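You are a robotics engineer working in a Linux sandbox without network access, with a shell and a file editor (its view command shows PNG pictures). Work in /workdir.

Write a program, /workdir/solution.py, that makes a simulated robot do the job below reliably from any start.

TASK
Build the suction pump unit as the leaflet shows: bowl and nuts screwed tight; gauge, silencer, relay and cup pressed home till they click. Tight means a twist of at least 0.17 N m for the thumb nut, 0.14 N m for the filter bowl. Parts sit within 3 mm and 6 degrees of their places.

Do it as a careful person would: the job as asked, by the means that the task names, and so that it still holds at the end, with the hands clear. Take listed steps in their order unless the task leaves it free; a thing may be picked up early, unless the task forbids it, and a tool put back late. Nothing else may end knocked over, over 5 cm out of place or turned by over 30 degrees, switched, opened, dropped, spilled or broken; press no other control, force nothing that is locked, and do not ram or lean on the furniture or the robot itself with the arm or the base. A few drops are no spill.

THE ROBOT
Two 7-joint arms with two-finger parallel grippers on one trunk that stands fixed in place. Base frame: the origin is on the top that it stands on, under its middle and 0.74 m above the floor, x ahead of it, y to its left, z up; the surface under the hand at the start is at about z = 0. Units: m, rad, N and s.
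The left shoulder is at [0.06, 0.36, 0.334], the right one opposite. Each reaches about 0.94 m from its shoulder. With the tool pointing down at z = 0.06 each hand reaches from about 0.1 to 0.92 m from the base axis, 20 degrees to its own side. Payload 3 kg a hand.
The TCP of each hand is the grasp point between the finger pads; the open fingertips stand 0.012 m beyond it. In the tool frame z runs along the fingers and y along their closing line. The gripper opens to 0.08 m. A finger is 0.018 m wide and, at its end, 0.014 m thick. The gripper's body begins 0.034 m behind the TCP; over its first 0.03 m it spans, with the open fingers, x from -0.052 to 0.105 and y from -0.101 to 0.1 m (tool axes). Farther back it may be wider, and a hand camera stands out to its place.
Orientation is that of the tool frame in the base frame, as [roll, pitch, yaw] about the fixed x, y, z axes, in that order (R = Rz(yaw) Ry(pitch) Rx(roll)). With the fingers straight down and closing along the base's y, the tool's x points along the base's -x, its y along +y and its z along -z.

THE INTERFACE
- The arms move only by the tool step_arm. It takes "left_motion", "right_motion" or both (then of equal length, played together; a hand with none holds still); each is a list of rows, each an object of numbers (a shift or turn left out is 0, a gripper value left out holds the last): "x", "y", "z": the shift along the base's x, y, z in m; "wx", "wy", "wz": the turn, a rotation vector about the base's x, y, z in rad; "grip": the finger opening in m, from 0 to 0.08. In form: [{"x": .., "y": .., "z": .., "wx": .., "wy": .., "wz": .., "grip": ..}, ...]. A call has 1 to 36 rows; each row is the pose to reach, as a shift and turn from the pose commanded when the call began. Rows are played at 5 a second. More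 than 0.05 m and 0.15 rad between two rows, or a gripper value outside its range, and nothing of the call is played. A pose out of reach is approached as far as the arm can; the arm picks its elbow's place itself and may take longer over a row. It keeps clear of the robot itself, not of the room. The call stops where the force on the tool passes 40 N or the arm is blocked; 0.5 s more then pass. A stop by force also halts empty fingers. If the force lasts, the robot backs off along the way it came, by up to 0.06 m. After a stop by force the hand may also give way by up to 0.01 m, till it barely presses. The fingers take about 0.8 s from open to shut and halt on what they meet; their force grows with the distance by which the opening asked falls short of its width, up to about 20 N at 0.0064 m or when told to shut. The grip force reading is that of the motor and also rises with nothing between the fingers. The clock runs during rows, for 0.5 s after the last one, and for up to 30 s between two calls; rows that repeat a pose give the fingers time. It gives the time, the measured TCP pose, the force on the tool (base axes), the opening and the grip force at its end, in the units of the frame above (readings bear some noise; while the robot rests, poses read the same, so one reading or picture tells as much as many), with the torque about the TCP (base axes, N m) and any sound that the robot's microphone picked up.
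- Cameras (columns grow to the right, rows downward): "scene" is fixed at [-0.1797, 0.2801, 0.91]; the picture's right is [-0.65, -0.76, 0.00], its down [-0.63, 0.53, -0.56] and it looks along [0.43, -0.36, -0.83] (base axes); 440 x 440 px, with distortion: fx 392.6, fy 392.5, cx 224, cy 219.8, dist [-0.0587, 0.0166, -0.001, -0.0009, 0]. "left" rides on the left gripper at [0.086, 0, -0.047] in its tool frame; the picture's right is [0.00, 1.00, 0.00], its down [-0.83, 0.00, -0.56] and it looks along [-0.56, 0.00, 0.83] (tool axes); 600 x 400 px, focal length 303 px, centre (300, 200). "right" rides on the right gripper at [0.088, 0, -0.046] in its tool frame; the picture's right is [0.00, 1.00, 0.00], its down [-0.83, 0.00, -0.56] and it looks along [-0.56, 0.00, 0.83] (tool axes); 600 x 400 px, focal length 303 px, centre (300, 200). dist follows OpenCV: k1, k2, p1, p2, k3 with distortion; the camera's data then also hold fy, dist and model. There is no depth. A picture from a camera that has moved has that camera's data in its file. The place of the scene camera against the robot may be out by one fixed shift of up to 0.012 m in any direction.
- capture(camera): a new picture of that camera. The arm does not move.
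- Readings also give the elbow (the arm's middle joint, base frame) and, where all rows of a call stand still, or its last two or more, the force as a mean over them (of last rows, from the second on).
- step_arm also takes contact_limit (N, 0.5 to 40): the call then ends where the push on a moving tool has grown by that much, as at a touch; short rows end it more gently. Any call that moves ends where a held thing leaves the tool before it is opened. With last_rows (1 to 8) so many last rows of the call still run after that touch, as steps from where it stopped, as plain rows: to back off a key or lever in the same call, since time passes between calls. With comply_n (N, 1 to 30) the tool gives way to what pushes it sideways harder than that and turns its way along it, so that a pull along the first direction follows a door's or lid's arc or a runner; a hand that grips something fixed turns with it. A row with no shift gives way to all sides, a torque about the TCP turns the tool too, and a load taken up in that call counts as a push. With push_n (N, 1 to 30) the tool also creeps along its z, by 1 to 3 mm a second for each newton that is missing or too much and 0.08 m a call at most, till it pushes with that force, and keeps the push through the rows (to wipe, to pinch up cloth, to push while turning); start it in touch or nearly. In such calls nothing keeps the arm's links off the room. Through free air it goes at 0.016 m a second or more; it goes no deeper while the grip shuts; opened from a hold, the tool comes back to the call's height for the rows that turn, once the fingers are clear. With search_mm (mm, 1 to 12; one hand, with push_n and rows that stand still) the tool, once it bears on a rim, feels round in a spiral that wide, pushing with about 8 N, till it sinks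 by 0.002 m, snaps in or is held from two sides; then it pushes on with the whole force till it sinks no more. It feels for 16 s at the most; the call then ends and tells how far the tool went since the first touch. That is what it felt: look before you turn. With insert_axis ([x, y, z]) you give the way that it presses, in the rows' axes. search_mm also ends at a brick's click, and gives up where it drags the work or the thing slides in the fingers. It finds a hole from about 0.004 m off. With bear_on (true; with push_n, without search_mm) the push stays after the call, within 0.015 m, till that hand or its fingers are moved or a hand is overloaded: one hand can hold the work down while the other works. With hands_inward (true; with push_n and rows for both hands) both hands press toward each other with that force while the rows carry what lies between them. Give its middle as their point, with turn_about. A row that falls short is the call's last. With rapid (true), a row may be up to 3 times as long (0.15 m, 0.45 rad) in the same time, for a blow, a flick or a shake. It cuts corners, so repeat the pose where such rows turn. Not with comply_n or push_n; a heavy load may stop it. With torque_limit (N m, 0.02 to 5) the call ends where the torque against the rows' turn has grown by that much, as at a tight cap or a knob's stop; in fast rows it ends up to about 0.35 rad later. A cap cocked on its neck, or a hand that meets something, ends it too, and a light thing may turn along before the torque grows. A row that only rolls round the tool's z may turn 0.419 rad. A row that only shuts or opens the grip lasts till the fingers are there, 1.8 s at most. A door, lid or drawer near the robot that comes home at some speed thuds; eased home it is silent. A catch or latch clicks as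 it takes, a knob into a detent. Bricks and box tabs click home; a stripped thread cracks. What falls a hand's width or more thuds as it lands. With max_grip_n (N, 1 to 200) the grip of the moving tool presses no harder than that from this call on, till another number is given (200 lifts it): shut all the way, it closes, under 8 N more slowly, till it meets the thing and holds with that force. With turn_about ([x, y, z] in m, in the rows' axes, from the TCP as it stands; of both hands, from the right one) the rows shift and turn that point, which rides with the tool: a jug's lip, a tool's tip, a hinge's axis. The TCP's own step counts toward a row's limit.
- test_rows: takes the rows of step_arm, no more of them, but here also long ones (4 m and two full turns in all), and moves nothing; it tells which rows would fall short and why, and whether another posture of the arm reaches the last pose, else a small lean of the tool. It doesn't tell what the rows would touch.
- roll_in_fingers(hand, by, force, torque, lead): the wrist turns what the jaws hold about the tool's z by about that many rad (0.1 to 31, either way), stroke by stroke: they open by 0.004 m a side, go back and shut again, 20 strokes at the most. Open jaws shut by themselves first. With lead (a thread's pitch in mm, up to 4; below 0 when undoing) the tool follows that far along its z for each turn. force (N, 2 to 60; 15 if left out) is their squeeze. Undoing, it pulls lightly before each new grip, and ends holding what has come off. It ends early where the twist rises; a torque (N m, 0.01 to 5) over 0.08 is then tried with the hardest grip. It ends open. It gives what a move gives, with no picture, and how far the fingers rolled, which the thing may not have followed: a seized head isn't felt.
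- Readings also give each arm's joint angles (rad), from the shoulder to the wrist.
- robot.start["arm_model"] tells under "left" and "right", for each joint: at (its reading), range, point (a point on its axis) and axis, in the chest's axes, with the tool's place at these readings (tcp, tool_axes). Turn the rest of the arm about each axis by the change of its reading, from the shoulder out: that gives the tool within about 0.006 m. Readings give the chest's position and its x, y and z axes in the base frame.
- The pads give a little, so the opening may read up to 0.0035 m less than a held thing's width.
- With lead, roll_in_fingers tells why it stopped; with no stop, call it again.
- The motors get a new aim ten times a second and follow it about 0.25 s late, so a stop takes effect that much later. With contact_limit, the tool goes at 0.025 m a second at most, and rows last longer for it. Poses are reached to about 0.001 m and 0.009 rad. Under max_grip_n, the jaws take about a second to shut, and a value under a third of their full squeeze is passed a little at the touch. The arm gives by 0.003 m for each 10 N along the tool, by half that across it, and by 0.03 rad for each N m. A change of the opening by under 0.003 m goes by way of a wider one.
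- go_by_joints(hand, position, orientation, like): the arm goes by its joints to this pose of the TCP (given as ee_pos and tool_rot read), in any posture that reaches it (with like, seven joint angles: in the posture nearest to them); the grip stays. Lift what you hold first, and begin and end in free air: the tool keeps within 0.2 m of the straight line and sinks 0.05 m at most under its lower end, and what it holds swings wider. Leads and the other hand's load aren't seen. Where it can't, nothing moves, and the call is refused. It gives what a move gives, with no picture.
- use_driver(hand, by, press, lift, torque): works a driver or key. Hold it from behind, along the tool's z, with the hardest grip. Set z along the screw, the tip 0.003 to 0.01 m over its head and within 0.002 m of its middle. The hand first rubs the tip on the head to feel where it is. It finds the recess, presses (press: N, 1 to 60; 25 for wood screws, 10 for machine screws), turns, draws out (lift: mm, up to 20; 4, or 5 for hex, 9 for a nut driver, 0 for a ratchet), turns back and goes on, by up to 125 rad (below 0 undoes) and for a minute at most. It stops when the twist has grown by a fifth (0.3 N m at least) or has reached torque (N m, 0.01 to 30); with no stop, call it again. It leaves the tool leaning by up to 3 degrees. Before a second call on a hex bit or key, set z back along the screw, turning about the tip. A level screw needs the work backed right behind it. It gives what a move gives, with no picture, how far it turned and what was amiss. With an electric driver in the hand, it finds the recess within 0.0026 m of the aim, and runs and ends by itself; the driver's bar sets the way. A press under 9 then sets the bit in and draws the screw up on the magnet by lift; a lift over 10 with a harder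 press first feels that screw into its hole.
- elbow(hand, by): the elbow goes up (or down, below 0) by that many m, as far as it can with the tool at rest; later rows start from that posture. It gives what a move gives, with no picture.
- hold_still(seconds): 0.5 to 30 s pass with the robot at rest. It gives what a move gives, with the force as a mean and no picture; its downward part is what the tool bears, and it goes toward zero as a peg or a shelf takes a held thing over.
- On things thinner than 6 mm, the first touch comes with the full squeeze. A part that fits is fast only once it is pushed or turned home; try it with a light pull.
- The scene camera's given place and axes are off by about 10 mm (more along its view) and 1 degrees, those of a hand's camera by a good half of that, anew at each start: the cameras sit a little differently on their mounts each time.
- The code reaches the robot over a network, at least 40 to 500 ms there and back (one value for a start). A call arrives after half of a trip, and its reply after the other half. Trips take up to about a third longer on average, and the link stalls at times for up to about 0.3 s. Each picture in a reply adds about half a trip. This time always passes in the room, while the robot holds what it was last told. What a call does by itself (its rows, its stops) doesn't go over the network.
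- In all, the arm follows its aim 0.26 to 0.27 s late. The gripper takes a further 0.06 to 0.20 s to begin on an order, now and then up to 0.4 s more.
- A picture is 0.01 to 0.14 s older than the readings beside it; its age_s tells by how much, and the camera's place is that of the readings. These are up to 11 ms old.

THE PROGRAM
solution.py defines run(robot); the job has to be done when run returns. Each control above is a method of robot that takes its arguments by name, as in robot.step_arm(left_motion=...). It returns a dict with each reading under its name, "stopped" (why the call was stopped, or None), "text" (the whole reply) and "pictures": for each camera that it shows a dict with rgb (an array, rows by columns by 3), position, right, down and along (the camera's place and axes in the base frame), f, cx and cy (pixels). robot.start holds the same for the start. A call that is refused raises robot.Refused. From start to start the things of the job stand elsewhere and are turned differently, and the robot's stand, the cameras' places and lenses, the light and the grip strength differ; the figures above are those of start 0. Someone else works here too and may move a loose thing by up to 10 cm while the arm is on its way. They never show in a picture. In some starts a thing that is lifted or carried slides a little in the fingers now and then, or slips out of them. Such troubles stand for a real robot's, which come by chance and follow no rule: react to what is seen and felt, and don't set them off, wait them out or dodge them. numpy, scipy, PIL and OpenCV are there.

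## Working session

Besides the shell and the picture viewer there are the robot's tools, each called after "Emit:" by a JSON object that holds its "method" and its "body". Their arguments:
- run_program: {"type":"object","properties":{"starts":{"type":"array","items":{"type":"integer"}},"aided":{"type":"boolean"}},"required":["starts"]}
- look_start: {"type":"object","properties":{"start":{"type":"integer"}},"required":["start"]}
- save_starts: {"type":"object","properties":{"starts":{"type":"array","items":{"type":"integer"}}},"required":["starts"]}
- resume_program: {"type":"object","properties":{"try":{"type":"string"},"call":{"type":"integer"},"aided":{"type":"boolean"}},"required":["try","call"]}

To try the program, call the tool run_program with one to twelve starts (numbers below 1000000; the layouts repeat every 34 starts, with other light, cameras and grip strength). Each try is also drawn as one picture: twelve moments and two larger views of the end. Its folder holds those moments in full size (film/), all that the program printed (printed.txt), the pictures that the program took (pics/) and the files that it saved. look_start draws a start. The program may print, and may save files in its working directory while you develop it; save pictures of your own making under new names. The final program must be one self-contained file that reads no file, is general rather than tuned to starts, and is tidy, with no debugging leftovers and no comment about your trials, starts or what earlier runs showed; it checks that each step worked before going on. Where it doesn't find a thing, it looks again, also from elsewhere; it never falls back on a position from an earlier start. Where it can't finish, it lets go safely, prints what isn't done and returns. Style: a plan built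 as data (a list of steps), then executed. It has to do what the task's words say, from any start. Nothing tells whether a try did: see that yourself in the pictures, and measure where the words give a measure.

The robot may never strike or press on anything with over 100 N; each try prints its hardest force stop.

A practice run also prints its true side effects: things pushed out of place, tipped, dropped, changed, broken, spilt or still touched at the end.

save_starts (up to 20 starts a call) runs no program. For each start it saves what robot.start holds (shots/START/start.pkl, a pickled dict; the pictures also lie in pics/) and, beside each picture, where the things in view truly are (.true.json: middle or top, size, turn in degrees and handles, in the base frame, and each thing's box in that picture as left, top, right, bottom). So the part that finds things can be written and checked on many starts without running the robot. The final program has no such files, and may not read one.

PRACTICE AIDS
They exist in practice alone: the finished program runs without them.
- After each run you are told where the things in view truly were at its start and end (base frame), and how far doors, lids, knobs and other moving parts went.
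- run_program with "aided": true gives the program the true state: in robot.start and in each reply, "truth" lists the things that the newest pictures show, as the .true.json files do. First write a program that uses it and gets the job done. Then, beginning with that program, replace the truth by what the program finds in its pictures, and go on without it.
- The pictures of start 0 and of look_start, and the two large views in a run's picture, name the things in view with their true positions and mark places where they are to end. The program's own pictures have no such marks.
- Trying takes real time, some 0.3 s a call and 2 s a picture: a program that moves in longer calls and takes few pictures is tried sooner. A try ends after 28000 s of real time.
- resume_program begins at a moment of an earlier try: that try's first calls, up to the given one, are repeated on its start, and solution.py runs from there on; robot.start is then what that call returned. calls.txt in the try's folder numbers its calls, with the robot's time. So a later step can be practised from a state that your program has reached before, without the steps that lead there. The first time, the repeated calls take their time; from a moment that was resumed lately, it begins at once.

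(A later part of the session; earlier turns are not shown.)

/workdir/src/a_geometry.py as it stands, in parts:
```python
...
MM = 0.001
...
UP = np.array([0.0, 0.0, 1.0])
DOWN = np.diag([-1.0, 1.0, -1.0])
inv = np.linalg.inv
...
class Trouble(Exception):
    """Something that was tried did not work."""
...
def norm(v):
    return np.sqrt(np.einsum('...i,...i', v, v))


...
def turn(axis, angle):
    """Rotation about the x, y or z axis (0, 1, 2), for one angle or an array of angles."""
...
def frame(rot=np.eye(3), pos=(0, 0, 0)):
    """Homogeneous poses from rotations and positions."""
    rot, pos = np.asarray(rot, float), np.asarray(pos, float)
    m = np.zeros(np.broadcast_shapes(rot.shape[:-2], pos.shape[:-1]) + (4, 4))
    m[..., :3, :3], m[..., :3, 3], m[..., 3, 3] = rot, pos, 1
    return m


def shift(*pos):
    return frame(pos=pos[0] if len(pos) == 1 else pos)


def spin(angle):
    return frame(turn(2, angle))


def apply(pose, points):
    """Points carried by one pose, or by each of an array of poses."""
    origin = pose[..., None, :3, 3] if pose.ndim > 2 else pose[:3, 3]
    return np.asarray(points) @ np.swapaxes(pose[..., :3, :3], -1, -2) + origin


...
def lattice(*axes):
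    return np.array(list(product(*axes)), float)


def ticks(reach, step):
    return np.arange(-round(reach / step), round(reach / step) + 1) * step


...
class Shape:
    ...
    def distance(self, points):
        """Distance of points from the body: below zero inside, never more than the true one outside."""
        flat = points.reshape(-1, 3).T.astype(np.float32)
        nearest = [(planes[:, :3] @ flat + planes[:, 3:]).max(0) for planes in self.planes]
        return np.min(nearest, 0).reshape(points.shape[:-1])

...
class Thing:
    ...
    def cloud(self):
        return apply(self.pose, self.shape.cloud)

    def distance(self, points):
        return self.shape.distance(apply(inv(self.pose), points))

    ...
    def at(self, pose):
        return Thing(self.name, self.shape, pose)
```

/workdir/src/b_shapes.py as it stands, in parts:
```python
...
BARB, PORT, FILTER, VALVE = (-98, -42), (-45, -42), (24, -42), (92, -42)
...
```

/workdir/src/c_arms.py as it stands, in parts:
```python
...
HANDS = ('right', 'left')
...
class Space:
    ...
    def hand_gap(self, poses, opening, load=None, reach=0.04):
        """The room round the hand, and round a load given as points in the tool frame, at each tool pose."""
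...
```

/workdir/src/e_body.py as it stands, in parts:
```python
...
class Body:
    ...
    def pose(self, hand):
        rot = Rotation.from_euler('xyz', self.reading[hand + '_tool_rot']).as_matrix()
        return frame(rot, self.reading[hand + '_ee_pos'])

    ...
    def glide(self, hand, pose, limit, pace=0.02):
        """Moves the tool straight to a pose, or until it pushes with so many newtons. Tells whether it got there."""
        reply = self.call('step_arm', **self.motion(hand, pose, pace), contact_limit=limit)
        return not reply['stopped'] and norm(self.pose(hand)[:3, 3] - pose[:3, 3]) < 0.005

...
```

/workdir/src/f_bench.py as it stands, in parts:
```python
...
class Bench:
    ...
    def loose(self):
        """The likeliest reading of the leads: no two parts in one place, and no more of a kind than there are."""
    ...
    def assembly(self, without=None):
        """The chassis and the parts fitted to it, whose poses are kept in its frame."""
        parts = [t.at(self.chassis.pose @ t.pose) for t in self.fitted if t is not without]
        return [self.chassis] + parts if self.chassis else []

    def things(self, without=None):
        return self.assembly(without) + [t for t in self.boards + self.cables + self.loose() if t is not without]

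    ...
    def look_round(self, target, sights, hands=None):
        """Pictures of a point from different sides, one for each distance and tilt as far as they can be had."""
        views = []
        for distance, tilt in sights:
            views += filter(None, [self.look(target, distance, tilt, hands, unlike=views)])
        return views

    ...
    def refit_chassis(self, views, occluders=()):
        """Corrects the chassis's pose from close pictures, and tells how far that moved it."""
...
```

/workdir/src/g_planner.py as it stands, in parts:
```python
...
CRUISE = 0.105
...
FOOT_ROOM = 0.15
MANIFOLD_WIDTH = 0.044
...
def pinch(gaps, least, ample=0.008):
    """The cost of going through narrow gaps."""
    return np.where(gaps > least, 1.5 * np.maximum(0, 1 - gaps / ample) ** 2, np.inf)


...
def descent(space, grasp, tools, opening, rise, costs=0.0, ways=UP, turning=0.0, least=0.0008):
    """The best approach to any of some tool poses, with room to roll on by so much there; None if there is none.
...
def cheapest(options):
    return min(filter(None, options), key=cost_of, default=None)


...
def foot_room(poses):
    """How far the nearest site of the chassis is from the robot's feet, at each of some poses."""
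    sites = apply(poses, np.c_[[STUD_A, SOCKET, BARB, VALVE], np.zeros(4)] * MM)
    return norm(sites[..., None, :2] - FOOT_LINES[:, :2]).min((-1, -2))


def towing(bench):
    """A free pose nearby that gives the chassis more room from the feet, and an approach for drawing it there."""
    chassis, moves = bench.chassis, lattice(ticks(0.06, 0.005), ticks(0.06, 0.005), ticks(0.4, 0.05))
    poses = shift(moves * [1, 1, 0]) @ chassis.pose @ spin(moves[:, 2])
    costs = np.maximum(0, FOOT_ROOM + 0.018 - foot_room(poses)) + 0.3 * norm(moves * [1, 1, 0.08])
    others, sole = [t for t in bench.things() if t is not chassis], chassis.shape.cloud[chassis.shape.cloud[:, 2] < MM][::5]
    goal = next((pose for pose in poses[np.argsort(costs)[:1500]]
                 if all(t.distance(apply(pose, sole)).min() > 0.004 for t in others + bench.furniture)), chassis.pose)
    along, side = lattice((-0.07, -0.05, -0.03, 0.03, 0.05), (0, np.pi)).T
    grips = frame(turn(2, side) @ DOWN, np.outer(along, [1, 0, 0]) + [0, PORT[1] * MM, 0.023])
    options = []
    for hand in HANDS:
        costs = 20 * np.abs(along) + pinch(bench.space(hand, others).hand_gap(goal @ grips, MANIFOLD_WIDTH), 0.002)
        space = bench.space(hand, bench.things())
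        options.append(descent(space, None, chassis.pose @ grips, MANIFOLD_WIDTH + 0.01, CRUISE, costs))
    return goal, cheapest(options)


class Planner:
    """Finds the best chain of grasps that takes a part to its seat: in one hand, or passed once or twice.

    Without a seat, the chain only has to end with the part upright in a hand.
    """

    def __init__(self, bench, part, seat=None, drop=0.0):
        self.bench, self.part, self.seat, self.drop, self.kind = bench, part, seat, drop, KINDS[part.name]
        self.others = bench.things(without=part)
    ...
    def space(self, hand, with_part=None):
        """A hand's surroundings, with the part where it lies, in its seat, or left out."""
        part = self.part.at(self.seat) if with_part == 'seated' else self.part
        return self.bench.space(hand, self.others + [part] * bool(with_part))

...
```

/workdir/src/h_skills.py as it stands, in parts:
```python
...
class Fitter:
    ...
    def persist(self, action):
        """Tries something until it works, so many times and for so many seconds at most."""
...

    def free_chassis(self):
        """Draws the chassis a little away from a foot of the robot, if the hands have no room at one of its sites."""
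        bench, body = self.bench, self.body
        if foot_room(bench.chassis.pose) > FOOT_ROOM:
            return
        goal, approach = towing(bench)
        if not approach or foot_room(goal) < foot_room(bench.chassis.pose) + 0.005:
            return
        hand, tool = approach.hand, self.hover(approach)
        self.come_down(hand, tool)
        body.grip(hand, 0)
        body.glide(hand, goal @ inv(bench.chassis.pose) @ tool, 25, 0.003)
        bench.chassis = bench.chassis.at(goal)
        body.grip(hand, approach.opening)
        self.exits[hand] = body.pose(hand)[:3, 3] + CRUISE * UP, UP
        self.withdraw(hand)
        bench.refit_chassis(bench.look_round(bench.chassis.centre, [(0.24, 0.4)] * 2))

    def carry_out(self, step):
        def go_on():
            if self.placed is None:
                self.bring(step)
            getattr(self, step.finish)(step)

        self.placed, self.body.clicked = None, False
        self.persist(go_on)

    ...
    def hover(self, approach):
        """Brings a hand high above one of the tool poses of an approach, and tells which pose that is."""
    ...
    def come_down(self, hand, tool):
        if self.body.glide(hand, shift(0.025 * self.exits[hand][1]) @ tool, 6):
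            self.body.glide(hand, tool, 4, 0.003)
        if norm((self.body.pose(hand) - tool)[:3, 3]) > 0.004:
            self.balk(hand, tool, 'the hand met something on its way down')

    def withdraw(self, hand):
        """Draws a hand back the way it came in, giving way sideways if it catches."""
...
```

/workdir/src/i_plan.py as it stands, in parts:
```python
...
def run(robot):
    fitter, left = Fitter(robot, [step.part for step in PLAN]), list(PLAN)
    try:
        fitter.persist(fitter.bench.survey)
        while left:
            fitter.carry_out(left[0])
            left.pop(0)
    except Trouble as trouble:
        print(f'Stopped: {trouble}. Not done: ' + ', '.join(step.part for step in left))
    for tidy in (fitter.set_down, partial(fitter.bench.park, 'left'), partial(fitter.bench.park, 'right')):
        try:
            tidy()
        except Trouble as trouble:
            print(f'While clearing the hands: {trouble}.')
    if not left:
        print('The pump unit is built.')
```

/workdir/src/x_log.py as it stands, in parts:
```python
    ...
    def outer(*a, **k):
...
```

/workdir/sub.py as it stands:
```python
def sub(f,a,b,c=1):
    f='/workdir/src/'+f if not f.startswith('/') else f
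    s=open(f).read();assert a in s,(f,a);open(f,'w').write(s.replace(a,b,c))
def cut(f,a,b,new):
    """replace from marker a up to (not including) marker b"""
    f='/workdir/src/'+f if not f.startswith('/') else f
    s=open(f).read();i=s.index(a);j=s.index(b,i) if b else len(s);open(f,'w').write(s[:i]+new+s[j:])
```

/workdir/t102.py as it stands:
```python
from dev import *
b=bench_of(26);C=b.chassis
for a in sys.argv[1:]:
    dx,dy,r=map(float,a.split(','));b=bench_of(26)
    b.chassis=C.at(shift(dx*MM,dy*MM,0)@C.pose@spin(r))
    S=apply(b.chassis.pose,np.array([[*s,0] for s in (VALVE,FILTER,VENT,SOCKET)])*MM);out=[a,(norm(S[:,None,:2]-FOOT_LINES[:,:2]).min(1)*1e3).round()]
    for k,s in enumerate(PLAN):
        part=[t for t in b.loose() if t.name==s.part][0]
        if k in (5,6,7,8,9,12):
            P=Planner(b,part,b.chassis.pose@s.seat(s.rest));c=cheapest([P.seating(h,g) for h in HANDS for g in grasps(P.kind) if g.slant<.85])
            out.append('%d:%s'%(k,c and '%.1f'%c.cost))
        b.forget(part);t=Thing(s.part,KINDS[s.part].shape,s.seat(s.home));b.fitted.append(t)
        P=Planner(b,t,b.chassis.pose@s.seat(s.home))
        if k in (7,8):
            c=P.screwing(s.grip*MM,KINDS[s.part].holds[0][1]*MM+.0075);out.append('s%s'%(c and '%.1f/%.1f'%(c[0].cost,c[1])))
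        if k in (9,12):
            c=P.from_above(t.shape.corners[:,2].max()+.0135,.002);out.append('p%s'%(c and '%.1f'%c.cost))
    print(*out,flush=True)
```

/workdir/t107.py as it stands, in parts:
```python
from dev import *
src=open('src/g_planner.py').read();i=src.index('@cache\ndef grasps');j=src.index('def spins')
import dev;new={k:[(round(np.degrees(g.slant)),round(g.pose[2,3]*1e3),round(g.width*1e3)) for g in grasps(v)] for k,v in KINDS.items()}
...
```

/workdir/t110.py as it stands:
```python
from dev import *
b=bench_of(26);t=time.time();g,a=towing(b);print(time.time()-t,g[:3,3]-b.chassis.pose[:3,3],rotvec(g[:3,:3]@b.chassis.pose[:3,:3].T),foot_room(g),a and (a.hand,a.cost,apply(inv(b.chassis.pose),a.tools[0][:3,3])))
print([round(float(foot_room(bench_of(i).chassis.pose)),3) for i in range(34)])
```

```bash
cd /workdir && time python3 t102.py 0,0,0 35,2,.18 45,0,.45 45,0,.35 45,10,.45 42,-15,.45 45,0,0 2>&1 | tail -8; python3 t110.py
```

```text
0,0,0 [141. 193. 136.  91.] 5:1.0 6:0.8 7:1.0 sNone 8:0.8 s0.4/1.6 9:1.9 pNone 12:None pNone
35,2,.18 [156. 218. 178. 133.] 5:0.9 6:0.7 7:0.9 s2.5/1.1 8:0.6 s0.2/2.5 9:1.2 pNone 12:None pNone
45,0,.45 [147. 215. 202. 161.] 5:1.0 6:0.7 7:1.2 sNone 8:0.7 s0.3/2.5 9:1.0 p4.9 12:1.9 pNone
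45,0,.35 [153. 220. 197. 153.] 5:1.0 6:0.7 7:1.1 sNone 8:0.7 s0.2/2.5 9:1.0 p4.3 12:None pNone
45,10,.45 [150. 218. 201. 159.] 5:1.0 6:0.7 7:1.1 sNone 8:0.7 s0.2/2.5 9:0.9 p4.9 12:1.8 pNone
42,-15,.45 [141. 209. 202. 163.] 5:1.2 6:0.8 7:1.4 sNone 8:0.8 s0.4/2.5 9:1.1 p4.8 12:2.1 pNone
45,0,0 [180. 236. 181. 136.] 5:0.8 6:0.6 7:0.9 s2.1/1.6 8:0.5 s0.1/2.5 9:1.1 pNone 12:None pNone
0.10623693466186523 [0.06  0.015 0.   ] [0.  0.  0.4] 0.16869840996608104 ('left', np.float64(1.6361988027341692), array([ 0.03 , -0.042,  0.023]))
[0.208, 0.16, 0.254, 0.223, 0.244, 0.161, 0.222, 0.186, 0.191, 0.224, 0.222, 0.193, 0.157, 0.222, 0.203, 0.235, 0.216, 0.222, 0.193, 0.158, 0.218, 0.204, 0.163, 0.219, 0.247, 0.214, 0.091, 0.212, 0.199, 0.245, 0.159, 0.223, 0.222, 0.243]
real	1m54.265s
user	1m54.051s
sys	0m0.088s
```

```bash
cd /workdir && python3 - <<'EOF'
from sub import *
cut('g_planner.py','def towing(bench):','class Planner:','''def roomy_place(bench):
    """The nearest free pose of the chassis that leaves the hands room between its sites and the robot's feet."""
    chassis, moves = bench.chassis, lattice(ticks(0.06, 0.005), ticks(0.06, 0.005), ticks(0.4, 0.05))
    poses = shift(moves * [1, 1, 0]) @ chassis.pose @ spin(moves[:, 2])
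    costs = np.maximum(0, FOOT_ROOM + 0.018 - foot_room(poses)) + 0.3 * norm(moves * [1, 1, 0.08])
    others = [t for t in bench.things() + bench.furniture if t is not chassis]
    sole = chassis.shape.cloud[chassis.shape.cloud[:, 2] < MM][::5]
    free = (pose for pose in poses[np.argsort(costs)[:1500]] if all(t.distance(apply(pose, sole)).min() > 0.004 for t in others))
    return next(free, chassis.pose)


def towing(bench, goal):
    """The best approach to the manifold for drawing the chassis to a goal, or None."""
    along, side = lattice((-0.07, -0.05, -0.03, 0.03, 0.05), (0, np.pi)).T
    grips, options = frame(turn(2, side) @ DOWN, np.outer(along, [1, 0, 0]) + [0, PORT[1] * MM, 0.023]), []
    for hand in HANDS:
        gaps = bench.space(hand, bench.things(without=bench.chassis)).hand_gap(goal @ grips, MANIFOLD_WIDTH)
        options.append(descent(bench.space(hand, bench.things()), None, bench.chassis.pose @ grips, MANIFOLD_WIDTH + 0.01,
                               CRUISE, 20 * np.abs(along) + pinch(gaps, 0.002)))
    return cheapest(options)


''')
cut('h_skills.py','    def free_chassis(self):','    def carry_out(self, step):','''    def free_chassis(self):
        """Draws the chassis a little away from a foot of the robot, if the hands have no room at one of its sites."""
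        if foot_room(self.bench.chassis.pose) < FOOT_ROOM:
            with suppress(Trouble):
                self.persist(partial(self.tow, roomy_place(self.bench)))

    def tow(self, goal):
        bench, body = self.bench, self.body
        if foot_room(goal) < foot_room(bench.chassis.pose) + 0.006 or not (approach := towing(bench, goal)):
            return
        hand, tool = approach.hand, self.hover(approach)
        self.come_down(hand, tool)
        body.grip(hand, 0)
        grip = inv(bench.chassis.pose) @ body.pose(hand)
        body.glide(hand, goal @ grip, 35, 0.002)
        drawn = body.pose(hand) @ inv(grip)
        bench.chassis = bench.chassis.at(shift(drawn[:3, 3] * [1, 1, 0]) @ spin(np.arctan2(*drawn[1::-1, 0])))
        body.grip(hand, approach.opening)
        self.exits[hand] = body.pose(hand)[:3, 3] + CRUISE * UP, UP
        self.withdraw(hand)
        bench.refit_chassis(bench.look_round(bench.chassis.centre, [(0.24, 0.4)] * 2))
        if foot_room(goal) > foot_room(bench.chassis.pose) + 0.006:
            raise Trouble('the chassis has not come all the way')

''')
sub('f_bench.py',"""        return self.assembly(without) + [t for t in self.boards + self.cables + self.loose() if t is not without]""",
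"""        return [t for t in self.assembly(without) + self.boards + self.cables + self.loose() if t is not without]""")
sub('i_plan.py',"""        fitter.persist(fitter.bench.survey)
""","""        fitter.persist(fitter.bench.survey)
        fitter.free_chassis()
""")
EOF
cat sub.py; sed -n 1,200p src/x_log.py | cut -c1-220
```

```text
def sub(f,a,b,c=1):
    f='/workdir/src/'+f if not f.startswith('/') else f
    s=open(f).read();assert a in s,(f,a);open(f,'w').write(s.replace(a,b,c))
def cut(f,a,b,new):
    """replace from marker a up to (not including) marker b"""
    f='/workdir/src/'+f if not f.startswith('/') else f
    s=open(f).read();i=s.index(a);j=s.index(b,i) if b else len(s);open(f,'w').write(s[:i]+new+s[j:])


# ================================================================ development logging (not in the final file)
import pickle, time, functools, traceback
np.set_printoptions(precision=3, suppress=True, linewidth=200)
DEV = dict(depth=0, truth=[], n=0, clock=0, file=None, states=[], shots=[], bench=None)


def log(*a):
    if DEV['file'] is None:
        DEV['file'] = open('log.txt', 'w')
    print('%3d %4.0f %3.0f' % (DEV['n'], DEV['clock'], time.process_time()), ' ' * DEV['depth'], *a, file=DEV['file'], flush=True)


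def mm(v, d=1):
    return '[' + ' '.join('%.*f' % (d, x * 1e3) for x in np.ravel(v)) + ']'


def versus(thing):
    name = {'chassis': 'pump chassis'}.get(thing.name, thing.name)
    true = [t for t in DEV['truth'] if t['name'] == name and 'centre' in t]
    if not true:
        return ''
    t = min(true, key=lambda t: norm(np.array(t['centre']) - thing.centre))
    return ' err' + mm(thing.centre - t['centre']) + (' T%d' % t['tilt'] if abs(t['tilt'] - np.degrees(angle_between(thing.axis, UP))) > 2.5 else '')


def show(x):
    if isinstance(x, Thing):
        return '<%s %s t%.0f y%.0f%s>' % (x.name, mm(x.centre, 0), np.degrees(angle_between(x.axis, UP)), np.degrees(np.arctan2(x.pose[1, 0], x.pose[0, 0])), versus(x))
    if isinstance(x, Grasp):
        return 'g%d/%.1f/w%.0f' % (round(np.degrees(x.slant)), x.pose[2, 3] * 1e3, x.width * 1e3)
    if isinstance(x, Approach):
        return '%s:%s t%.0f c%.1f' % (x.hand[0], show(x.grasp), np.degrees(angle_between(x.tools[0][:3, 2], -UP)), x.cost)
    if isinstance(x, Meeting):
        return 'pass>%s c%.1f' % (show(x.grasp), x.cost)
    if isinstance(x, Step):
        return x.part
    if isinstance(x, Hold):
        return 'hold %s %s' % (x.hand, show(x.grasp))
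    if isinstance(x, View):
        return 'view#%s' % getattr(x, 'number', '')
    if isinstance(x, (list, tuple)):
        return '(' + ', '.join(map(show, x[:4])) + ')'
    if isinstance(x, np.ndarray):
        return mm(x[:3, 3]) if x.shape == (4, 4) else str(x) if x.size < 8 else 'array'
    if isinstance(x, (float, np.floating)):
        return '%.4g' % x
    return str(x)[:50]


def state(tag):
    b = DEV['bench']
    pack = lambda t: (t.name, t.pose.copy())
    DEV['states'].append(dict(
        tag=tag, n=DEV['n'], wall=b.wall, furniture=[pack(t) for t in b.furniture], chassis=b.chassis and b.chassis.pose.copy(),
        back=b.furniture[-1].shape.corners[:, 0].min(),
        boards=[(t.shape is LARGE_BOARD, t.pose.copy()) for t in b.boards], fitted=[pack(t) for t in b.fitted],
        leads=[(*pack(t), s) for t, s in b.leads.items()], held=b.held and (b.held.hand, b.held.name, b.held.grasp.pose.copy(), b.held.grasp.width),
        cameras={h: (c.mount.copy(), list(c.greys)) for h, c in b.cameras.items()}, shunned={h: list(v) for h, v in b.shunned.items()},
        reading={k: v for k, v in b.body.reading.items() if k not in ('pictures', 'text', 'arm_model')}, truth=DEV['truth'], limits=b.body.limits))
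    pickle.dump(DEV['states'], open('states.pkl', 'wb'))


def watch(owner, name, before=False, quiet=False, snapshot=False):
    inner = getattr(owner, name) if owner else globals()[name]

    @functools.wraps(inner)
    def outer(*a, **k):
        args = ' '.join(map(show, a[1:] if owner else a[:1]))
        if snapshot:
            state(name + ' ' + args)
        if before:
            log(name, args)
        DEV['depth'] += before
        try:
            r = inner(*a, **k)
        except Trouble as e:
            DEV['depth'] -= before
            log('!!' if not getattr(e, 'told', 0) else '..', name, '' if before else args, e)
            e.told = 1
            raise
        DEV['depth'] -= before
        if not quiet and (r is not None or not before):
            log('=' if before else name + ' ' + args + ' =', show(r))
        return r
    setattr(owner, name, outer) if owner else globals().__setitem__(name, outer)


def logged_call(self, control, **k):
    DEV['n'] += 1
    if DEV['clock'] > DEV.get('limit', 2700):
        raise SystemExit('out of practice time')
    try:
        r = plain_call(self, control, **k)
    except Trouble as e:
        DEV['n'] -= 1
        log('REFUSED', str(e)[:260], np.round(k.get('like', 0), 2))
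        raise
    DEV['clock'] = r.get('clock', DEV['clock'])
    if r.get('truth'):
        DEV['truth'] = r['truth']
    if control == 'test_rows':
        if 'fall short' in r['text']:
            log('TEST', r['text'][:300].replace('\n', ' '))
        return r
    if control == 'capture':
        return r
    hand = k.get('hand') or [x for x in k if x.endswith('_motion')][0][:-7]
    notes = [l[:200] for l in r['text'].split('\n') if not l.startswith(('left_', 'right_', 'clock', 'chest', 'truth', '{', '[', ' ', 'stops so', 'head pan', 'hardest', 'stopped in')) and 'joints allow' not in l and l]
    rows = k.get(hand + '_motion')
    if control == 'go_by_joints' and norm((forward(hand, self.joints(hand)) - forward(hand, np.array(k['like']) * JOINT_SIGNS[hand] + JOINT_OFFSETS))[:, :3, 3]).max() > 0.03:
        log('DEVIATED', np.round(np.array(r[hand + '_joint angles']) - k['like'], 2), np.round(k['like'], 2))
    what = control if not rows else 'wind%d' % len(rows) if 'torque_limit' in k else 'grope' if 'search_mm' in k else 'grip %.1f' % (rows[-1]['grip'] * 1e3) if 'x' not in rows[-1] else 'rows%d %s lim%s' % (len(rows), mm(
    if control != 'go_by_joints' or notes or r['stopped']:
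        log('   .', hand[0], what, '>', mm(r[hand + '_ee_pos']), 'F', np.round(r[hand + '_force']), 'o%.1f' % (r[hand + '_opening'] * 1e3), 'g%.0f' % r[hand + '_grasp_force'],
            ('STOP ' + r['stopped'][:110]) if r['stopped'] else '', notes or '', 'q7 %.2f' % self.joints(hand)[6] if control == 'roll_in_fingers' or 'torque_limit' in k else '')
    return r


plain_call, Body.call = Body.call, logged_call
plain_snap, plain_init = Bench.snap, Bench.__init__


def logged_snap(self, hand):
    view = plain_snap(self, hand)
    view.number = DEV['n']
    DEV['shots'].append(dict(n=DEV['n'], hand=hand, tool=view.tool, opening=view.opening, truth=DEV['truth']))
    pickle.dump(DEV['shots'], open('shots.pkl', 'wb'))
    return view


def logged_init(self, *a):
    plain_init(self, *a)
    DEV['bench'] = self


Bench.snap, Bench.__init__ = logged_snap, logged_init
for name in ('survey', 'find_chassis', 'examine'):
    watch(Bench, name, before=True)
watch(Bench, 'find', before=True, snapshot=True)
for name in ('look', 'refit_chassis'):
    watch(Bench, name)
watch(Bench, 'travel', quiet=True)
watch(Planner, 'best', snapshot=True)
watch(Planner, 'screwing')
watch(Planner, 'snatching')
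for name in ('carry_out', 'make_room', 'pick', 'hand_over', 'set_down', 'insert', 'measure', 'press', 'screw'):
    watch(Fitter, name, before=True, snapshot=name in ('measure',))
for name in ('close_on', 'withdraw', 'feel'):
    watch(Fitter, name, quiet=name != 'close_on')
watch(Fitter, 'regard', snapshot=True)
for name in ('study', 'wall_foot'):
    watch(None, name)
plain_survey, plain_regard, plain_measure = Bench.survey, Fitter.regard, Fitter.measure


def logged_survey(self):
    plain_survey(self)
    log('WALL %.3f' % self.wall, show(self.chassis), *map(show, self.furniture[:2] + self.boards))
    for t in self.loose():
        log('  lead %.2f' % self.leads[t], show(t))
    log('  missing', self.missing(), 'spare', len(self.leads) - len(self.loose()))
    state('surveyed')


def logged_regard(self, views):
    before = self.held_part()
    r = plain_regard(self, views)
    log('  in hand was', show(before), 'now', show(self.held_part()))
    return r


def logged_measure(self, step, hand, *a):
    plain_measure(self, step, hand, *a)
    log('  SITS at %.1f' % (self.placed.pose[2, 3] / MM), show(self.placed.at(self.bench.chassis.pose @ self.placed.pose)), show(self.bench.chassis))


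Bench.survey, Fitter.regard, Fitter.measure = logged_survey, logged_regard, logged_measure
plain_run = run


def run(robot):
    try:
        plain_run(robot)
    except SystemExit:
        log('TIME LIMIT')
    except Exception:
        log(traceback.format_exc())
        print('CRASH')
    finally:
        log('END')
```

```bash
cd /workdir && cat src/c_arms.py; ls runs/031_start278 runs/030_start244
```

```text
# ---------------------------------------------------------------- the arms' geometry

HANDS = ('right', 'left')
OTHER = {'left': 'right', 'right': 'left'}
BASES = {'left': np.array([0.06, 0.36, 0.0]), 'right': np.array([0.06, -0.36, 0.0])}
LINKS = [frame(turn(0, twist * QUARTER), (a, 0, 0)) @ shift(0, 0, d) for twist, a, d in (
    (0, 0, 0.334), (-1, 0, 0), (1, 0, 0.316), (1, 0.0825, 0), (-1, -0.0825, 0.384), (1, 0, 0), (1, 0.088, 0))]
TOOL = frame(turn(2, np.pi), (0, 0, 0.207))
# Joint angle = reading * sign + offset.
JOINT_SIGNS = {'left': np.array([-1, 1, -1, -1, -1, -1, -1]), 'right': np.array([1, 1, 1, -1, 1, -1, 1])}
JOINT_OFFSETS = np.array([0, 0, 0, 0, 0, np.pi, 0])

# Balls that cover each link of the right arm: link, x, y, z, radius. The left arm is its mirror image.
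BALLS = np.array([
    (0, 0, -75, 0, 57), (0, 0, -20, 0, 60), (0, 0, -15, -70, 62), (0, 0, 0, -120, 60), (0, 0, 0, -170, 60),
    (1, 0, 0, 20, 60), (1, 0, 0, 75, 57), (1, 0, -70, 20, 62), (1, 0, -120, 0, 60), (1, 0, -170, 0, 58),
    (2, 0, 0, -100, 60), (2, 20, 10, -55, 60), (2, 82, 60, 0, 55), (2, 70, 25, -10, 58),
    (3, 0, 0, 20, 57), (3, 0, 0, 60, 55), (3, -50, 40, 20, 60), (3, -82, 95, 0, 60),
    (4, 0, 0, -230, 60), (4, 0, 30, -190, 52), (4, 0, 70, -140, 37), (4, 0, 80, -100, 36), (4, 0, 85, -55, 40),
    (4, 0, 80, 0, 52), (4, 0, 35, 0, 52),
    (5, 0, 0, 5, 52), (5, 45, 10, 0, 52), (5, 88, 40, 0, 50), (5, 88, -15, 0, 48),
    (6, 0, 0, 75, 48), (6, 0, 65, 82, 27), (6, 0, -65, 88, 20)], float)
BALL_LINKS, BALL_RADII = BALLS[:, 0].astype(int), BALLS[:, 4] * MM
BALL_CENTRES = {'right': BALLS[:, 1:4] * MM, 'left': BALLS[:, 1:4] * MM * np.array([(1, -1, 1), (1, 1, -1)])[BALL_LINKS % 2]}
HAND_BALLS = np.array([(0, y, -64, 42) for y in (-75, -25, 25, 75)] + [
    (92, 0, -54, 26), (50, 0, -75, 22), (-35, 0, -63, 32), (0, 35, -10, 32), (0, -35, -10, 32)]) * MM
# The hand as boxes in the tool frame: x0, x1, y0, y1, z0, z1. A finger's y counts from its pad.
PALM_BOXES = [(-23, 23, -102, 102, -100, -34), (-31, 31, -45, 45, -100, -70), (-52, -20, -19, 19, -83, -42),
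              (73, 107, -15, 15, -72, -35), (20, 80, -7, 7, -95, -58)]
FINGER_BOXES = [(-9, 9, 0, 14, -5, 12), (-9, 9, 4, 18, -11, -5), (-10, 10, 9, 22, -18, -11), (-10.5, 10.5, 10, 26, -34, -18)]
WRIST_BOXES = [(-44, 44, -44, 44, -215, -100), (-28, 28, -92, -40, -150, -98), (-20, 20, 40, 85, -135, -100)]
POLE = Thing('pole', Shape(
    Solid(rod(22, 100, 100, at=(-14, 0), sides=8).lower, rod(30, 900, 900, at=(-155, 0), sides=8).lower, 'dark'),
    slab(-210, -70, -90, 90, 780, 1100, 'dark'), rod(54, 0, 45, 'grey', (-8, 0), sides=12),
    rod(48, 45, 80, 'dark', (-8, 0), sides=8), slab(-125, 64, -30, 30, 72, 110, 'dark'), spacing=1))
FEET = Thing('feet', Shape(*[s for y in (-360, 360) for s in (
    rod(80, 0, 140, 'white', (58, y), flare=62, sides=12),
    slab(-96, 58, y - 96, y + 96, 0, 20), slab(-75, 58, y - 82, y + 82, 20, 95))], spacing=1))
# The robot's controls keep these balls of a hand (x, y, z, radius), and one at each fingertip, off a line in each foot.
GUARDS = np.array([(x, side * y, z, radius) for side in (1, -1) for x, y, z, radius in (
    (109, 12, -69, 97), (95, 11, -52, 99), (-45, 12, -49, 105), (10, 91, -48, 107), (-10, 91, -48, 107),
    (0, 0, -158, 153), (0, 64, -121, 125))]) * MM
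FOOT_LINES = np.vstack([np.linspace((0.0655, y, 0.063), (0.0655, y, 0.132), 6) for y in (0.3536, -0.3536)])
RESTS = {hand: np.array([[swivel, -0.6, 0, -2.0, 0, 1.5, 0], [swivel, -0.5, 0, -2.2, 0, 1.7, 0]])
         for hand, swivel in (('left', 0.6), ('right', 0.0))}


def forward(hand, q):
    """The poses of the seven links and of the tool, for one posture or an array of postures."""
    q = np.asarray(q, float)
    pose, poses = shift(BASES[hand]), []
    for k, link in enumerate(LINKS):
        pose = pose @ link @ spin(q[..., k])
        poses.append(pose)
    return np.stack(poses + [pose @ TOOL], -3)


def inverse(hand, pose, q7):
    """The two postures that reach a tool pose for each angle of the last joint; NaN where there is none."""
    wrist = pose @ inv(TOOL) @ spin(-q7) @ inv(LINKS[6])
    to_shoulder = BASES[hand] + LINKS[0][:3, 3] - wrist[..., :3, 3]
    offset, upper, fore = LINKS[3][0, 3], -LINKS[2][1, 3], LINKS[4][1, 3]
    a, b = np.hypot(upper, offset), np.hypot(fore, offset)
    with np.errstate(invalid='ignore'):
        q4 = (np.arccos((a * a + b * b - norm(to_shoulder) ** 2) / (2 * a * b))
              + np.arctan2(upper, offset) + np.arctan2(fore, offset) - 2 * np.pi)
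        in4 = turn(2, -q4) @ [-offset, -upper, 0] - [-offset, fore, 0]
        in6 = np.einsum('...ji,...j->...i', wrist[..., :3, :3], to_shoulder)
        spread = np.arccos(in4[..., 1] / norm(in6[..., :2]))
    postures = []
    for side in (1, -1):
        q6 = (np.arctan2(in6[..., 0], in6[..., 1]) + side * spread + 1) % (2 * np.pi) - 1
        r5 = wrist[..., :3, :3] @ turn(2, -q6) @ turn(0, -QUARTER)
        in5 = np.einsum('...ji,...j->...i', r5, to_shoulder) * np.sign(in4[..., :1])
        q5 = np.arctan2(-in5[..., 1], in5[..., 0])
        r3 = r5 @ turn(2, -q5) @ turn(0, QUARTER) @ turn(2, -q4) @ turn(0, -QUARTER)
        for lean in (1, -1):
            q1 = np.arctan2(lean * r3[..., 1, 2], lean * r3[..., 0, 2])
            q2 = lean * np.arccos(np.clip(r3[..., 2, 2], -1, 1))
            q3 = np.arctan2(lean * r3[..., 2, 1], -lean * r3[..., 2, 0])
            postures.append(np.stack([q1, q2, q3, q4, q5, q6, q7 + 0 * q1], -1))
    return np.stack(postures, -2)


def follow(hand, q, poses):
    """The postures along a row of tool poses when the joints move as little as they can."""
    q, postures = np.array(q, float), []
    for pose in poses:
        for _ in range(3):
            links = forward(hand, q)
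            axes, tool = links[:7, :3, 2], links[7]
            jacobian = np.hstack([np.cross(axes, tool[:3, 3] - links[:7, :3, 3]), axes]).T
            miss = np.r_[pose[:3, 3] - tool[:3, 3], rotvec(pose[:3, :3] @ tool[:3, :3].T)]
            q = q + jacobian.T @ np.linalg.solve(jacobian @ jacobian.T + 1e-4 * np.eye(6), miss)
        postures.append(q if norm(miss[:3]) < 0.003 else q * np.nan)
    return np.array(postures)


def waypoints(hand, start, goal):
    """Postures from start to goal, so close together that the tool keeps near a straight line between them."""
    for pieces in range(int(np.abs(goal - start)[:6].max() / 1.2) + 1, 8):
        stops = np.linspace(start, goal, 8 * pieces + 1)
        track = forward(hand, stops)[:, 7, :3, 3]
        legs = [track[8 * k:8 * k + 9] for k in range(pieces)]
        if all(norm(leg - np.linspace(leg[0], leg[-1], 9)).max() < 0.12
               and leg[:, 2].min() > leg[[0, -1], 2].min() - 0.03 for leg in legs):
            break
    return stops[::8]


def link_balls(hand, links):
    carriers = links[..., BALL_LINKS, :, :]
    return np.einsum('...bij,bj->...bi', carriers[..., :3, :3], BALL_CENTRES[hand]) + carriers[..., :3, 3]


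def hand_boxes(opening, fingers_only=False):
    boxes = [] if fingers_only else list(PALM_BOXES)
    half = opening / 2 / MM
    for x0, x1, y0, y1, z0, z1 in FINGER_BOXES:
        boxes += [(x0, x1, half + y0, half + y1, z0, z1), (x0, x1, -half - y1, -half - y0, z0, z1)]
    return np.array(boxes).reshape(-1, 3, 2) * MM


def box_points(boxes, spacing):
    """Points along the edges of boxes."""
    points = []
    for box in boxes:
        ticks = [np.linspace(low, high, int((high - low) / spacing) + 2) for low, high in box]
        grid = np.stack(np.meshgrid(*ticks), -1).reshape(-1, 3)
        points.append(grid[(grid[:, :, None] == box).any(2).sum(1) >= 2])
    return np.vstack(points)


@cache
def hand_model(opening):
    boxes = hand_boxes(opening)
    return boxes, box_points(boxes, 0.03)


def box_distance(boxes, points):
    """Signed distance from points to the nearest of some boxes."""
    middles, halves = (a.astype(np.float32)[..., None] for a in (boxes.mean(2), np.diff(boxes)[..., 0] / 2))
    flat, nearest = np.ascontiguousarray(points.reshape(-1, 3).T, np.float32), []
    for at in range(0, flat.shape[1] + 1, 2000):
        beyond = np.abs(flat[:, at:at + 2000] - middles) - halves
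        nearest.append((np.sqrt((np.maximum(beyond, 0) ** 2).sum(1)) + np.minimum(beyond.max(1), 0)).min(0))
    return np.hstack(nearest).reshape(points.shape[:-1])


def arm_balls(hand, q):
    """Centres and radii of balls that cover an arm with its hand."""
    links = forward(hand, q)
    return np.vstack([link_balls(hand, links), apply(links[7], HAND_BALLS[:, :3])]), np.r_[BALL_RADII, HAND_BALLS[:, 3]]


class Space:
    """What one arm has to keep clear of: furniture, the things on the table, the other arm and itself.

    Gaps to the robot's own body are counted short, since its controls insist on more room there.
    """

    def __init__(self, hand, limits, furniture, things, other_q, shunned=()):
        self.hand, self.limits, self.furniture, self.shunned = hand, limits, furniture, shunned
        self.points = np.vstack([t.cloud() for t in things] + [np.full((1, 3), 9.0)]).astype(np.float32)
        self.points = self.points[self.points[:, 2] > 0.002]
        cells = np.unique(np.rint(self.points[self.points[:, 2] > 0.015] / 0.01) @ [1e6, 1e3, 1], return_index=True)[1]
        self.tree = cKDTree(self.points[self.points[:, 2] > 0.015][cells])
        self.balls, self.radii = arm_balls(OTHER[hand], other_q)

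    def hand_gap(self, poses, opening, load=None, reach=0.04):
        """The room round the hand, and round a load given as points in the tool frame, at each tool pose."""
        boxes, probes = hand_model(round(opening, 3))
        if load is not None:
            bounds = np.stack([load.min(0), load.max(0)], -1)[None]
            boxes, probes = np.vstack([boxes, bounds]), np.vstack([probes, box_points(bounds, 0.03)])
        probes, back = apply(poses, probes), inv(poses).astype(np.float32)
        low, high = probes.min(1) - reach, probes.max(1) + reach
        guards = np.vstack([GUARDS] + [(0, side * (opening / 2 + 0.007), 0.004, 0.111) for side in (1, -1)])
        guard = (norm(apply(poses, guards[:, :3])[:, :, None] - FOOT_LINES).min(2) - guards[:, 3]).min(1)
        gap = np.minimum(np.interp(guard, (-0.1, 0.009, 0.02), (-0.101, 0.008, 0.04)), probes[..., 2].min(1)).clip(None, reach)
        for thing in self.furniture + [POLE, FEET]:
            near = (gap > -0.008) & (thing.distance((low + high) / 2) < norm(high - low) / 2)
            if near.any():
                gap[near] = np.minimum(gap[near], thing.distance(probes[near]).min(1) - 0.002)
        near = (norm(self.balls - poses[:, None, :3, 3]) < 0.3).any(0)
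        if near.any():
            gap = np.minimum(gap, (box_distance(boxes, apply(back, self.balls[near])) - self.radii[near]).min(1) - 0.025)
        live = np.flatnonzero((low[:, 2] < 0.1) & (gap > -min(reach, 0.008)))
        for part in np.array_split(live, len(live) // 24 + 1) if len(live) else ():
            near = self.points[((self.points > low[part].min(0)) & (self.points < high[part].max(0))).all(1)]
            x, y, z = local = np.swapaxes(back[part, :3, :3] @ near.T + back[part, :3, 3:], 0, 1)
            below = boxes[len(PALM_BOXES):, :, 1].max(0) + reach
            k, point = np.nonzero((z < reach - 0.034) | (z < below[2]) & (np.abs(y) < below[1])
                                  & (np.abs(x) < np.abs(boxes[len(PALM_BOXES):, 0]).max() + reach))
            np.minimum.at(gap, part[k], box_distance(boxes, local[:, k, point].T))
        return gap

    def arm_gap(self, q):
        """The room round the arm's links in each posture."""
        links = forward(self.hand, q)
        balls = link_balls(self.hand, links)
        free, far, near, inner = BALL_LINKS >= 2, BALL_LINKS >= 4, BALL_LINKS <= 1, BALL_LINKS <= 3
        gaps = [balls[:, free, 2] - BALL_RADII[free],
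                self.tree.query(balls[:, far], distance_upper_bound=0.1)[0] - BALL_RADII[far] - 0.003,
                POLE.distance(balls[:, free]) - BALL_RADII[free],
                FEET.distance(balls[:, far]) - BALL_RADII[far] - 0.035,
                (norm(balls[:, :, None] - self.balls) - self.radii).min(2) - BALL_RADII - 0.02,
                (norm(balls[:, far, None] - balls[:, None, near]) - BALL_RADII[near]).min(2) - BALL_RADII[far] - 0.005,
                box_distance(hand_boxes(0.08), apply(inv(links[:, 7]), balls[:, inner])) - BALL_RADII[inner] - 0.015]
        return np.hstack(gaps + [t.distance(balls[:, free]) - BALL_RADII[free] for t in self.furniture]).min(1)

    def joint_room(self, q):
        return np.nan_to_num(np.minimum(q - self.limits[0], self.limits[1] - q), nan=-1).min(-1)

    def allows(self, postures):
        return self.joint_room(postures).min() > 0.04 and self.arm_gap(postures).min() > 0.012

    def strain(self, q):
        """How awkward each posture is: twisted, folded, stretched, near a joint's end or like one that was refused."""
        room = np.minimum(q - self.limits[0], self.limits[1] - q)
        tight = np.maximum(0, 1 - room / [0.4, 0.3, 0.4, 0.3, 0.4, 0.4, 0.4])
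        twist = q ** 2 @ [0.03, 0, 0.3, 0, 0.15, 0, 0.01]
        refused = sum(5.0 * (np.abs(q - other).max(-1) < 0.3) for other in self.shunned)
        return twist + 2 * (tight ** 2).sum(-1) + 4 * np.maximum(0, q[..., 3] + 0.9) ** 2 + refused

    def stigma(self, poses):
        """The cost of each tool pose for being like one that led to trouble."""
        bad = forward(self.hand, np.reshape(self.shunned, (-1, 7)))[:, 7]
        apart = np.abs(poses[:, None] - bad)[..., :3, :] / [0.2, 0.2, 0.2, 0.015]
        return 4.0 * (apart.max((2, 3)) < 1).sum(1)

    def solutions(self, poses, step=0.1):
        """All postures within the joints' range that reach some tool poses, each with its pose's index."""
        q7 = np.arange(self.limits[0, 6] + 0.05, self.limits[1, 6] - 0.05, step)
        q = inverse(self.hand, poses[:, None], q7).reshape(len(poses), 4 * len(q7), 7)
        which, k = np.nonzero(self.joint_room(q) > 0.04)
        return which, q[which, k]

    def arm_room(self, poses):
        """The most room that any posture leaves round the links at each tool pose."""
        which, q = self.solutions(poses)
        room = np.full(len(poses), -0.05)
        for at in range(0, len(q), 500):
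            np.maximum.at(room, which[at:at + 500], self.arm_gap(q[at:at + 500]))
        return room

    def choices(self, which, q, costs, count, margin=0.012):
        """So many cheap postures with the links in the clear, all unlike each other: cost, pose's index, posture.

        Of those that differ only in the last joint, two are taken.
        """
        costs, kept = costs + self.strain(q), []
        waiting = np.argsort(costs)[:np.isfinite(costs).sum()]
        for _ in range(25):
            if not len(waiting) or len(kept) > count + 3:
                break
            batch, waiting = waiting[:80], waiting[80:]
            gaps = self.arm_gap(q[batch])
            costs[batch] += np.where(gaps > margin, 2 * np.maximum(0, 1 - gaps / 0.05) ** 2, np.inf)
            batch = batch[np.argsort(costs[batch])[:(gaps > margin).sum()]]
            while len(batch):
                best = q[batch[0]]
                joints = 6 if any(np.abs(best - q[k])[:6].max() < 0.2 for k in kept) else 7
                kept.append(batch[0])
                batch, waiting = (some[np.abs(q[some] - best)[:, :joints].max(1) > 0.2] for some in (batch, waiting))
        return sorted(((costs[k], which[k], q[k]) for k in kept), key=first)[:count]

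    def roomier(self, q, opening, load):
        """A posture near q from which the hand can swing off safely: q itself, unless the hand is close to something."""
        steps = 0.05 * unit(lattice((0, 1, -1), (0, 1, -1), (0, 1)))
        poses = shift(np.multiply.outer([0.25, 0.5, 1], steps)) @ forward(self.hand, q)[7]
        gaps = self.hand_gap(poses.reshape(-1, 4, 4), opening, load).reshape(3, -1)
        for k in np.argsort(-gaps.sum(0)) if gaps[0, 0] < 0.015 else ():
            if gaps[2, k] > gaps[0, 0] + 0.004 and gaps[:, k].min() > gaps[0, 0] - 0.001:
                if self.allows(line := follow(self.hand, q, poses[:, k])):
                    return line[-1]
        return q

    def route(self, start, goal, opening, load, trail):
        """Postures to pass on the way from start to goal, the goal included; None where there is no way.

        Ways grow from both ends: by lifting the hand, by chance, by the posture of rest and back along the arm's trail.
        """
        def slack(q):
            hand = self.hand_gap(forward(self.hand, q)[:, 7], opening, load)
            return np.minimum(hand - 0.03, self.arm_gap(q) - 0.02)

        ends = np.array([start, goal])
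        allowed = np.minimum(slack(ends), 0) - 0.002

        def clear(a, b):
            q = np.linspace(a, b, int(np.abs(b - a).max() / 0.05) + 2)
            away = np.abs(q[:, None] - ends).max(2)
            need = np.minimum((allowed + 0.02 * np.maximum(away - 0.3, 0)).min(1), 0)
            return all((slack(q[k::4]) >= need[k::4]).all() for k in (2, 0, 1, 3) if len(q) > k)

        if clear(start, goal):
            return [goal]
        random, trees = np.random.default_rng(len(self.shunned)), [[[start]], [[goal]]]
        lifted = [(side, follow(self.hand, q, shift(np.outer([0.04, 0.08, 0.12], UP)) @ forward(self.hand, q)[7])[-1])
                  for side, q in enumerate(ends)]
        known, chance = [(1, RESTS[self.hand][0])] + [(0, q) for q in trail[::-1]], [(0, None), (1, None)]
        for side, via in lifted + 8 * chance + known + 50 * chance:
            tree = trees[side]
            if via is None:
                root = tree[random.integers(len(tree))][-1]
                via = root + random.uniform(0, 0.7) * (ends[1 - side] - root) + random.normal(0, 0.3, 7) - 0.15 * np.eye(7)[1]
            if self.joint_room(via) < 0.06 or self.strain(via) > 5 or slack(via[None])[0] < 0:
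                continue
            joined = []
            for paths in (tree, trees[1 - side]):
                nearest = sorted(paths, key=lambda path: 0.3 * len(path) + norm(path[-1] - via))[:2]
                if not (path := next((path for path in nearest if clear(path[-1], via)), None)):
                    break
                joined.append(path)
            if len(joined) == 2:
                way = joined[0] + [via] + joined[1][::-1]
                return (way[::-1] if side else way)[1:]
            tree += [path + [via] for path in joined]
        return None


runs/030_start244:
calls.txt
film
film.png
log.txt
pics
printed.txt
shots.pkl
solution.py
states.pkl

runs/031_start278:
calls.txt
film
film.png
log.txt
pics
printed.txt
shots.pkl
solution.py
states.pkl
```

```bash
cd /workdir && grep -n "valve coil" runs/030_start244/log.txt | head -30 | cut -c1-200; grep -n "WALL" runs/030_start244/log.txt | cut -c1-250; ls runs/031_start278/pics | tail; tail -30 runs/031_start278/log.txt | cut -c1-200
```

```text
37: 52   97  17    lead 0.50 <valve coil [103 -481 17] t90 y117 err[4.3 1.4 4.4]>
106:110  234  27     study valve coil = (0.2238, <valve coil [447 -151 37] t19 y132>)
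345:353  861  58  carry_out valve coil
346:353  861  58   find valve coil
347:353  861  58    examine <valve coil [103 -481 17] t90 y117>
352:360  875  60     study valve coil = (0.483, <valve coil [96 -482 12] t90 y-47 err[-2.6 0.1 -1.3]>)
354:360  875  60    = (<valve coil [96 -482 12] t90 y-47 err[-2.6 0.1 -1.3]>)
355:360  875  60   = <valve coil [96 -482 12] t90 y-47 err[-2.6 0.1 -1.3]>
357:360  875  64   make_room <valve coil [96 -482 12] t90 y-47 err[-2.6 0.1 -1.3]> [268.7 -261.6 36.6]
359:360  875  85   !! make_room  the hands have no room at the valve coil
360:360  875  85   find valve coil
361:360  875  85    examine <valve coil [96 -482 12] t90 y-47 err[-2.6 0.1 -1.3]>
365:364  905  86     study valve coil = (0.4488, <valve coil [96 -482 11] t90 y-46 err[-2.5 0.0 -1.5]>)
366:364  905  86    = (<valve coil [96 -482 11] t90 y-46 err[-2.5 0.0 -1.5]>)
367:364  905  86   = <valve coil [96 -482 11] t90 y-46 err[-2.5 0.0 -1.5]>
369:364  905  90   make_room <valve coil [96 -482 11] t90 y-46 err[-2.5 0.0 -1.5]> [268.7 -261.6 36.6]
371:364  905 110   !! make_room  the hands have no room at the valve coil
372:364  905 110   find valve coil
373:364  905 110    examine <valve coil [96 -482 11] t90 y-46 err[-2.5 0.0 -1.5]>
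376:368  933 111     study valve coil = (0.4547, <valve coil [97 -482 12] t90 y-46 err[-2.4 0.0 -1.2]>)
377:368  933 111    = (<valve coil [97 -482 12] t90 y-46 err[-2.4 0.0 -1.2]>)
378:368  933 111   = <valve coil [97 -482 12] t90 y-46 err[-2.4 0.0 -1.2]>
380:368  933 115   make_room <valve coil [97 -482 12] t90 y-46 err[-2.4 0.0 -1.2]> [268.7 -261.6 36.6]
382:368  933 137    pick <valve coil [97 -482 12] t90 y-46 err[-2.4 0.0 -1.2]> r:None t56 c11.9
388:377  977 137   find valve coil
389:377  977 137    examine <valve coil [97 -482 12] t90 y-46 err[-2.4 0.0 -1.2]>
393:386  994 138     study valve coil = (0.466, <valve coil [97 -482 12] t90 y-46 err[-1.8 0.0 -1.0]>)
394:386  994 138    = (<valve coil [97 -482 12] t90 y-46 err[-1.8 0.0 -1.0]>)
395:386  994 138   = <valve coil [97 -482 12] t90 y-46 err[-1.8 0.0 -1.0]>
397:386  994 142   make_room <valve coil [97 -482 12] t90 y-46 err[-1.8 0.0 -1.0]> [268.7 -261.6 36.6]
24: 52   97  17  WALL -0.590 <chassis [310 -170 41] t0 y-90 err[-0.0 0.1 -0.2]> <stand [626 -135 156] t0 y-88> <panel [526 457 52] t0 y0> <board [243 -402 14] t0 y-97> <board [362 75 10] t0 y-90>
058_left.json
058_left.png
062_left.json
062_left.png
065_left.json
065_left.png
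070_left.json
070_left.png
072_left.json
072_left.png
 45   77   6    look [ 0.312 -0.173  0.021] 0.24 0.58 (left) = view#45
 47   80   6    look [ 0.312 -0.173  0.021] 0.24 0.3 (left) = view#47
 50   87   6    look [ 0.312 -0.173  0.021] 0.16 0.58 (left) = view#50
 53   91   6    look [ 0.312 -0.173  0.021] 0.18 0.75 (left) = view#53
 53   91  10   wall_foot (view#4, view#12, view#15, view#18) = -0.589
 53   91  18  WALL -0.589 <chassis [310 -170 41] t0 y-90 err[0.1 0.1 -0.2]> <stand [627 -132 156] t0 y-86> <panel [526 458 52] t0 y0> <board [242 -402 14] t0 y-97> <board [362 75 10] t0 y-90>
 53   91  18    lead 0.80 <suction cup [116 -217 20] t25 y148 err[4.6 -0.7 5.9] T0>
 53   91  18    lead 0.79 <clamp plate [447 76 23] t1 y90 err[-0.1 1.0 -0.3]>
 53   91  18    lead 0.72 <filter element [421 -320 21] t14 y-94 err[-0.3 1.5 6.2] T0>
 53   91  18    lead 0.69 <relay [189 -175 23] t12 y29 err[-1.8 -0.2 7.1] T0>
 53   91  18    lead 0.67 <vacuum gauge [357 -339 21] t38 y-96 err[-0.9 2.2 3.4]>
 53   91  18    lead 0.66 <bronze silencer [175 -267 26] t2 y-2 err[0.5 1.2 4.0]>
 53   91  18    lead 0.64 <filter bowl [293 -408 28] t1 y2 err[-1.3 -0.2 -4.2]>
 53   91  18    lead 0.63 <vacuum pump [447 -152 34] t1 y50 err[0.4 -0.7 3.5]>
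 53   91  18    lead 0.62 <thumb nut [335 242 12] t18 y-28 err[-0.2 0.7 5.3] T0>
 53   91  18    lead 0.62 <thumb nut [213 228 10] t1 y3 err[2.6 0.3 3.3]>
 53   91  18    lead 0.61 <thumb nut [262 95 12] t22 y19 err[-3.7 -1.1 -2.7] T0>
 53   91  18    lead 0.57 <rubber pad [161 -72 9] t1 y14 err[4.1 -0.7 3.4]>
 53   91  18    lead 0.43 <valve coil [103 -481 17] t90 y95 err[3.6 1.4 4.4]>
 53   91  18    missing set() spare 35
 53   91  18  find valve coil
 53   91  18   examine <valve coil [103 -481 17] t90 y95 err[3.6 1.4 4.4]>
 57  107  18    look [ 0.103 -0.481  0.017] 0.16 0.58 None = view#57
 59  109  18    look [ 0.103 -0.481  0.017] 0.16 0.58 None = view#59
 59  109  18    study <valve coil [103 -481 17] t90 y95 err[3.6 1.4 4.4]> = (0.36, <valve coil [93 -483 10] t90 y133 err[-6.5 -1.0 -3.0]>)
 59  109  19    study <vacuum gauge [120 -484 23] t77 y145 err[-237.5 -142.5 4.6] T39> = (0.1119, <vacuum gauge [112 -481 11] t39 y150 err[-246.1 -140.1 -6.6]>)
 59  109  19   = (<valve coil [93 -483 10] t90 y133 err[-6.5 -1.0 -3.0]>)
 59  109  19  = <valve coil [93 -483 10] t90 y133 err[-6.5 -1.0 -3.0]>
 59  109  41  snatching  = None
 59  109  65  snatching  = None
```

Emit:
{"method": "look_start", "body": {"start": 244}}

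```text
clock: 0.0
left_ee_pos: [0.5542, 0.0793, 0.3415]
left_tool_rot: [3.142, 0.0, 3.142]
left_force: [0.5, 0.2, -0.7]
left_wrist_torque: [0.01, 0.02, 0.0]
left_opening: 0.0802
left_grasp_force: 0.0
left_joint angles: [0.433, 0.056, 0.086, 1.976, -0.005, 1.112, 0.522]
left_elbow: [0.1472, 0.3103, 0.6448]
right_ee_pos: [0.4911, -0.4581, 0.268]
right_tool_rot: [-3.141, 0.0, -3.14]
right_force: [0.4, 0.0, 1.0]
right_wrist_torque: [-0.01, -0.01, -0.02]
right_opening: 0.08
right_grasp_force: 0.0
right_joint angles: [-0.244, -0.232, 0.019, 2.506, 0.005, 0.867, -0.23]
right_elbow: [0.0672, -0.3575, 0.6611]
chest position: [0.0, -0.0002, 0.3337]
chest axes: [[1.0, 0.0004, 0.0], [-0.0004, 1.0, 0.0], [0.0, 0.0, 1.0]]
head pan, tilt: [-0.361, 1.14]
pictures: runs/032_start244/pics/000_scene.png, runs/032_start244/pics/000_right.png, runs/032_start244/pics/000_left.png
```

View /workdir/runs/031_start278/pics/057_right.png

```text
The path /workdir/runs/031_start278/pics/057_right.png does not exist. Please provide a valid path.
```

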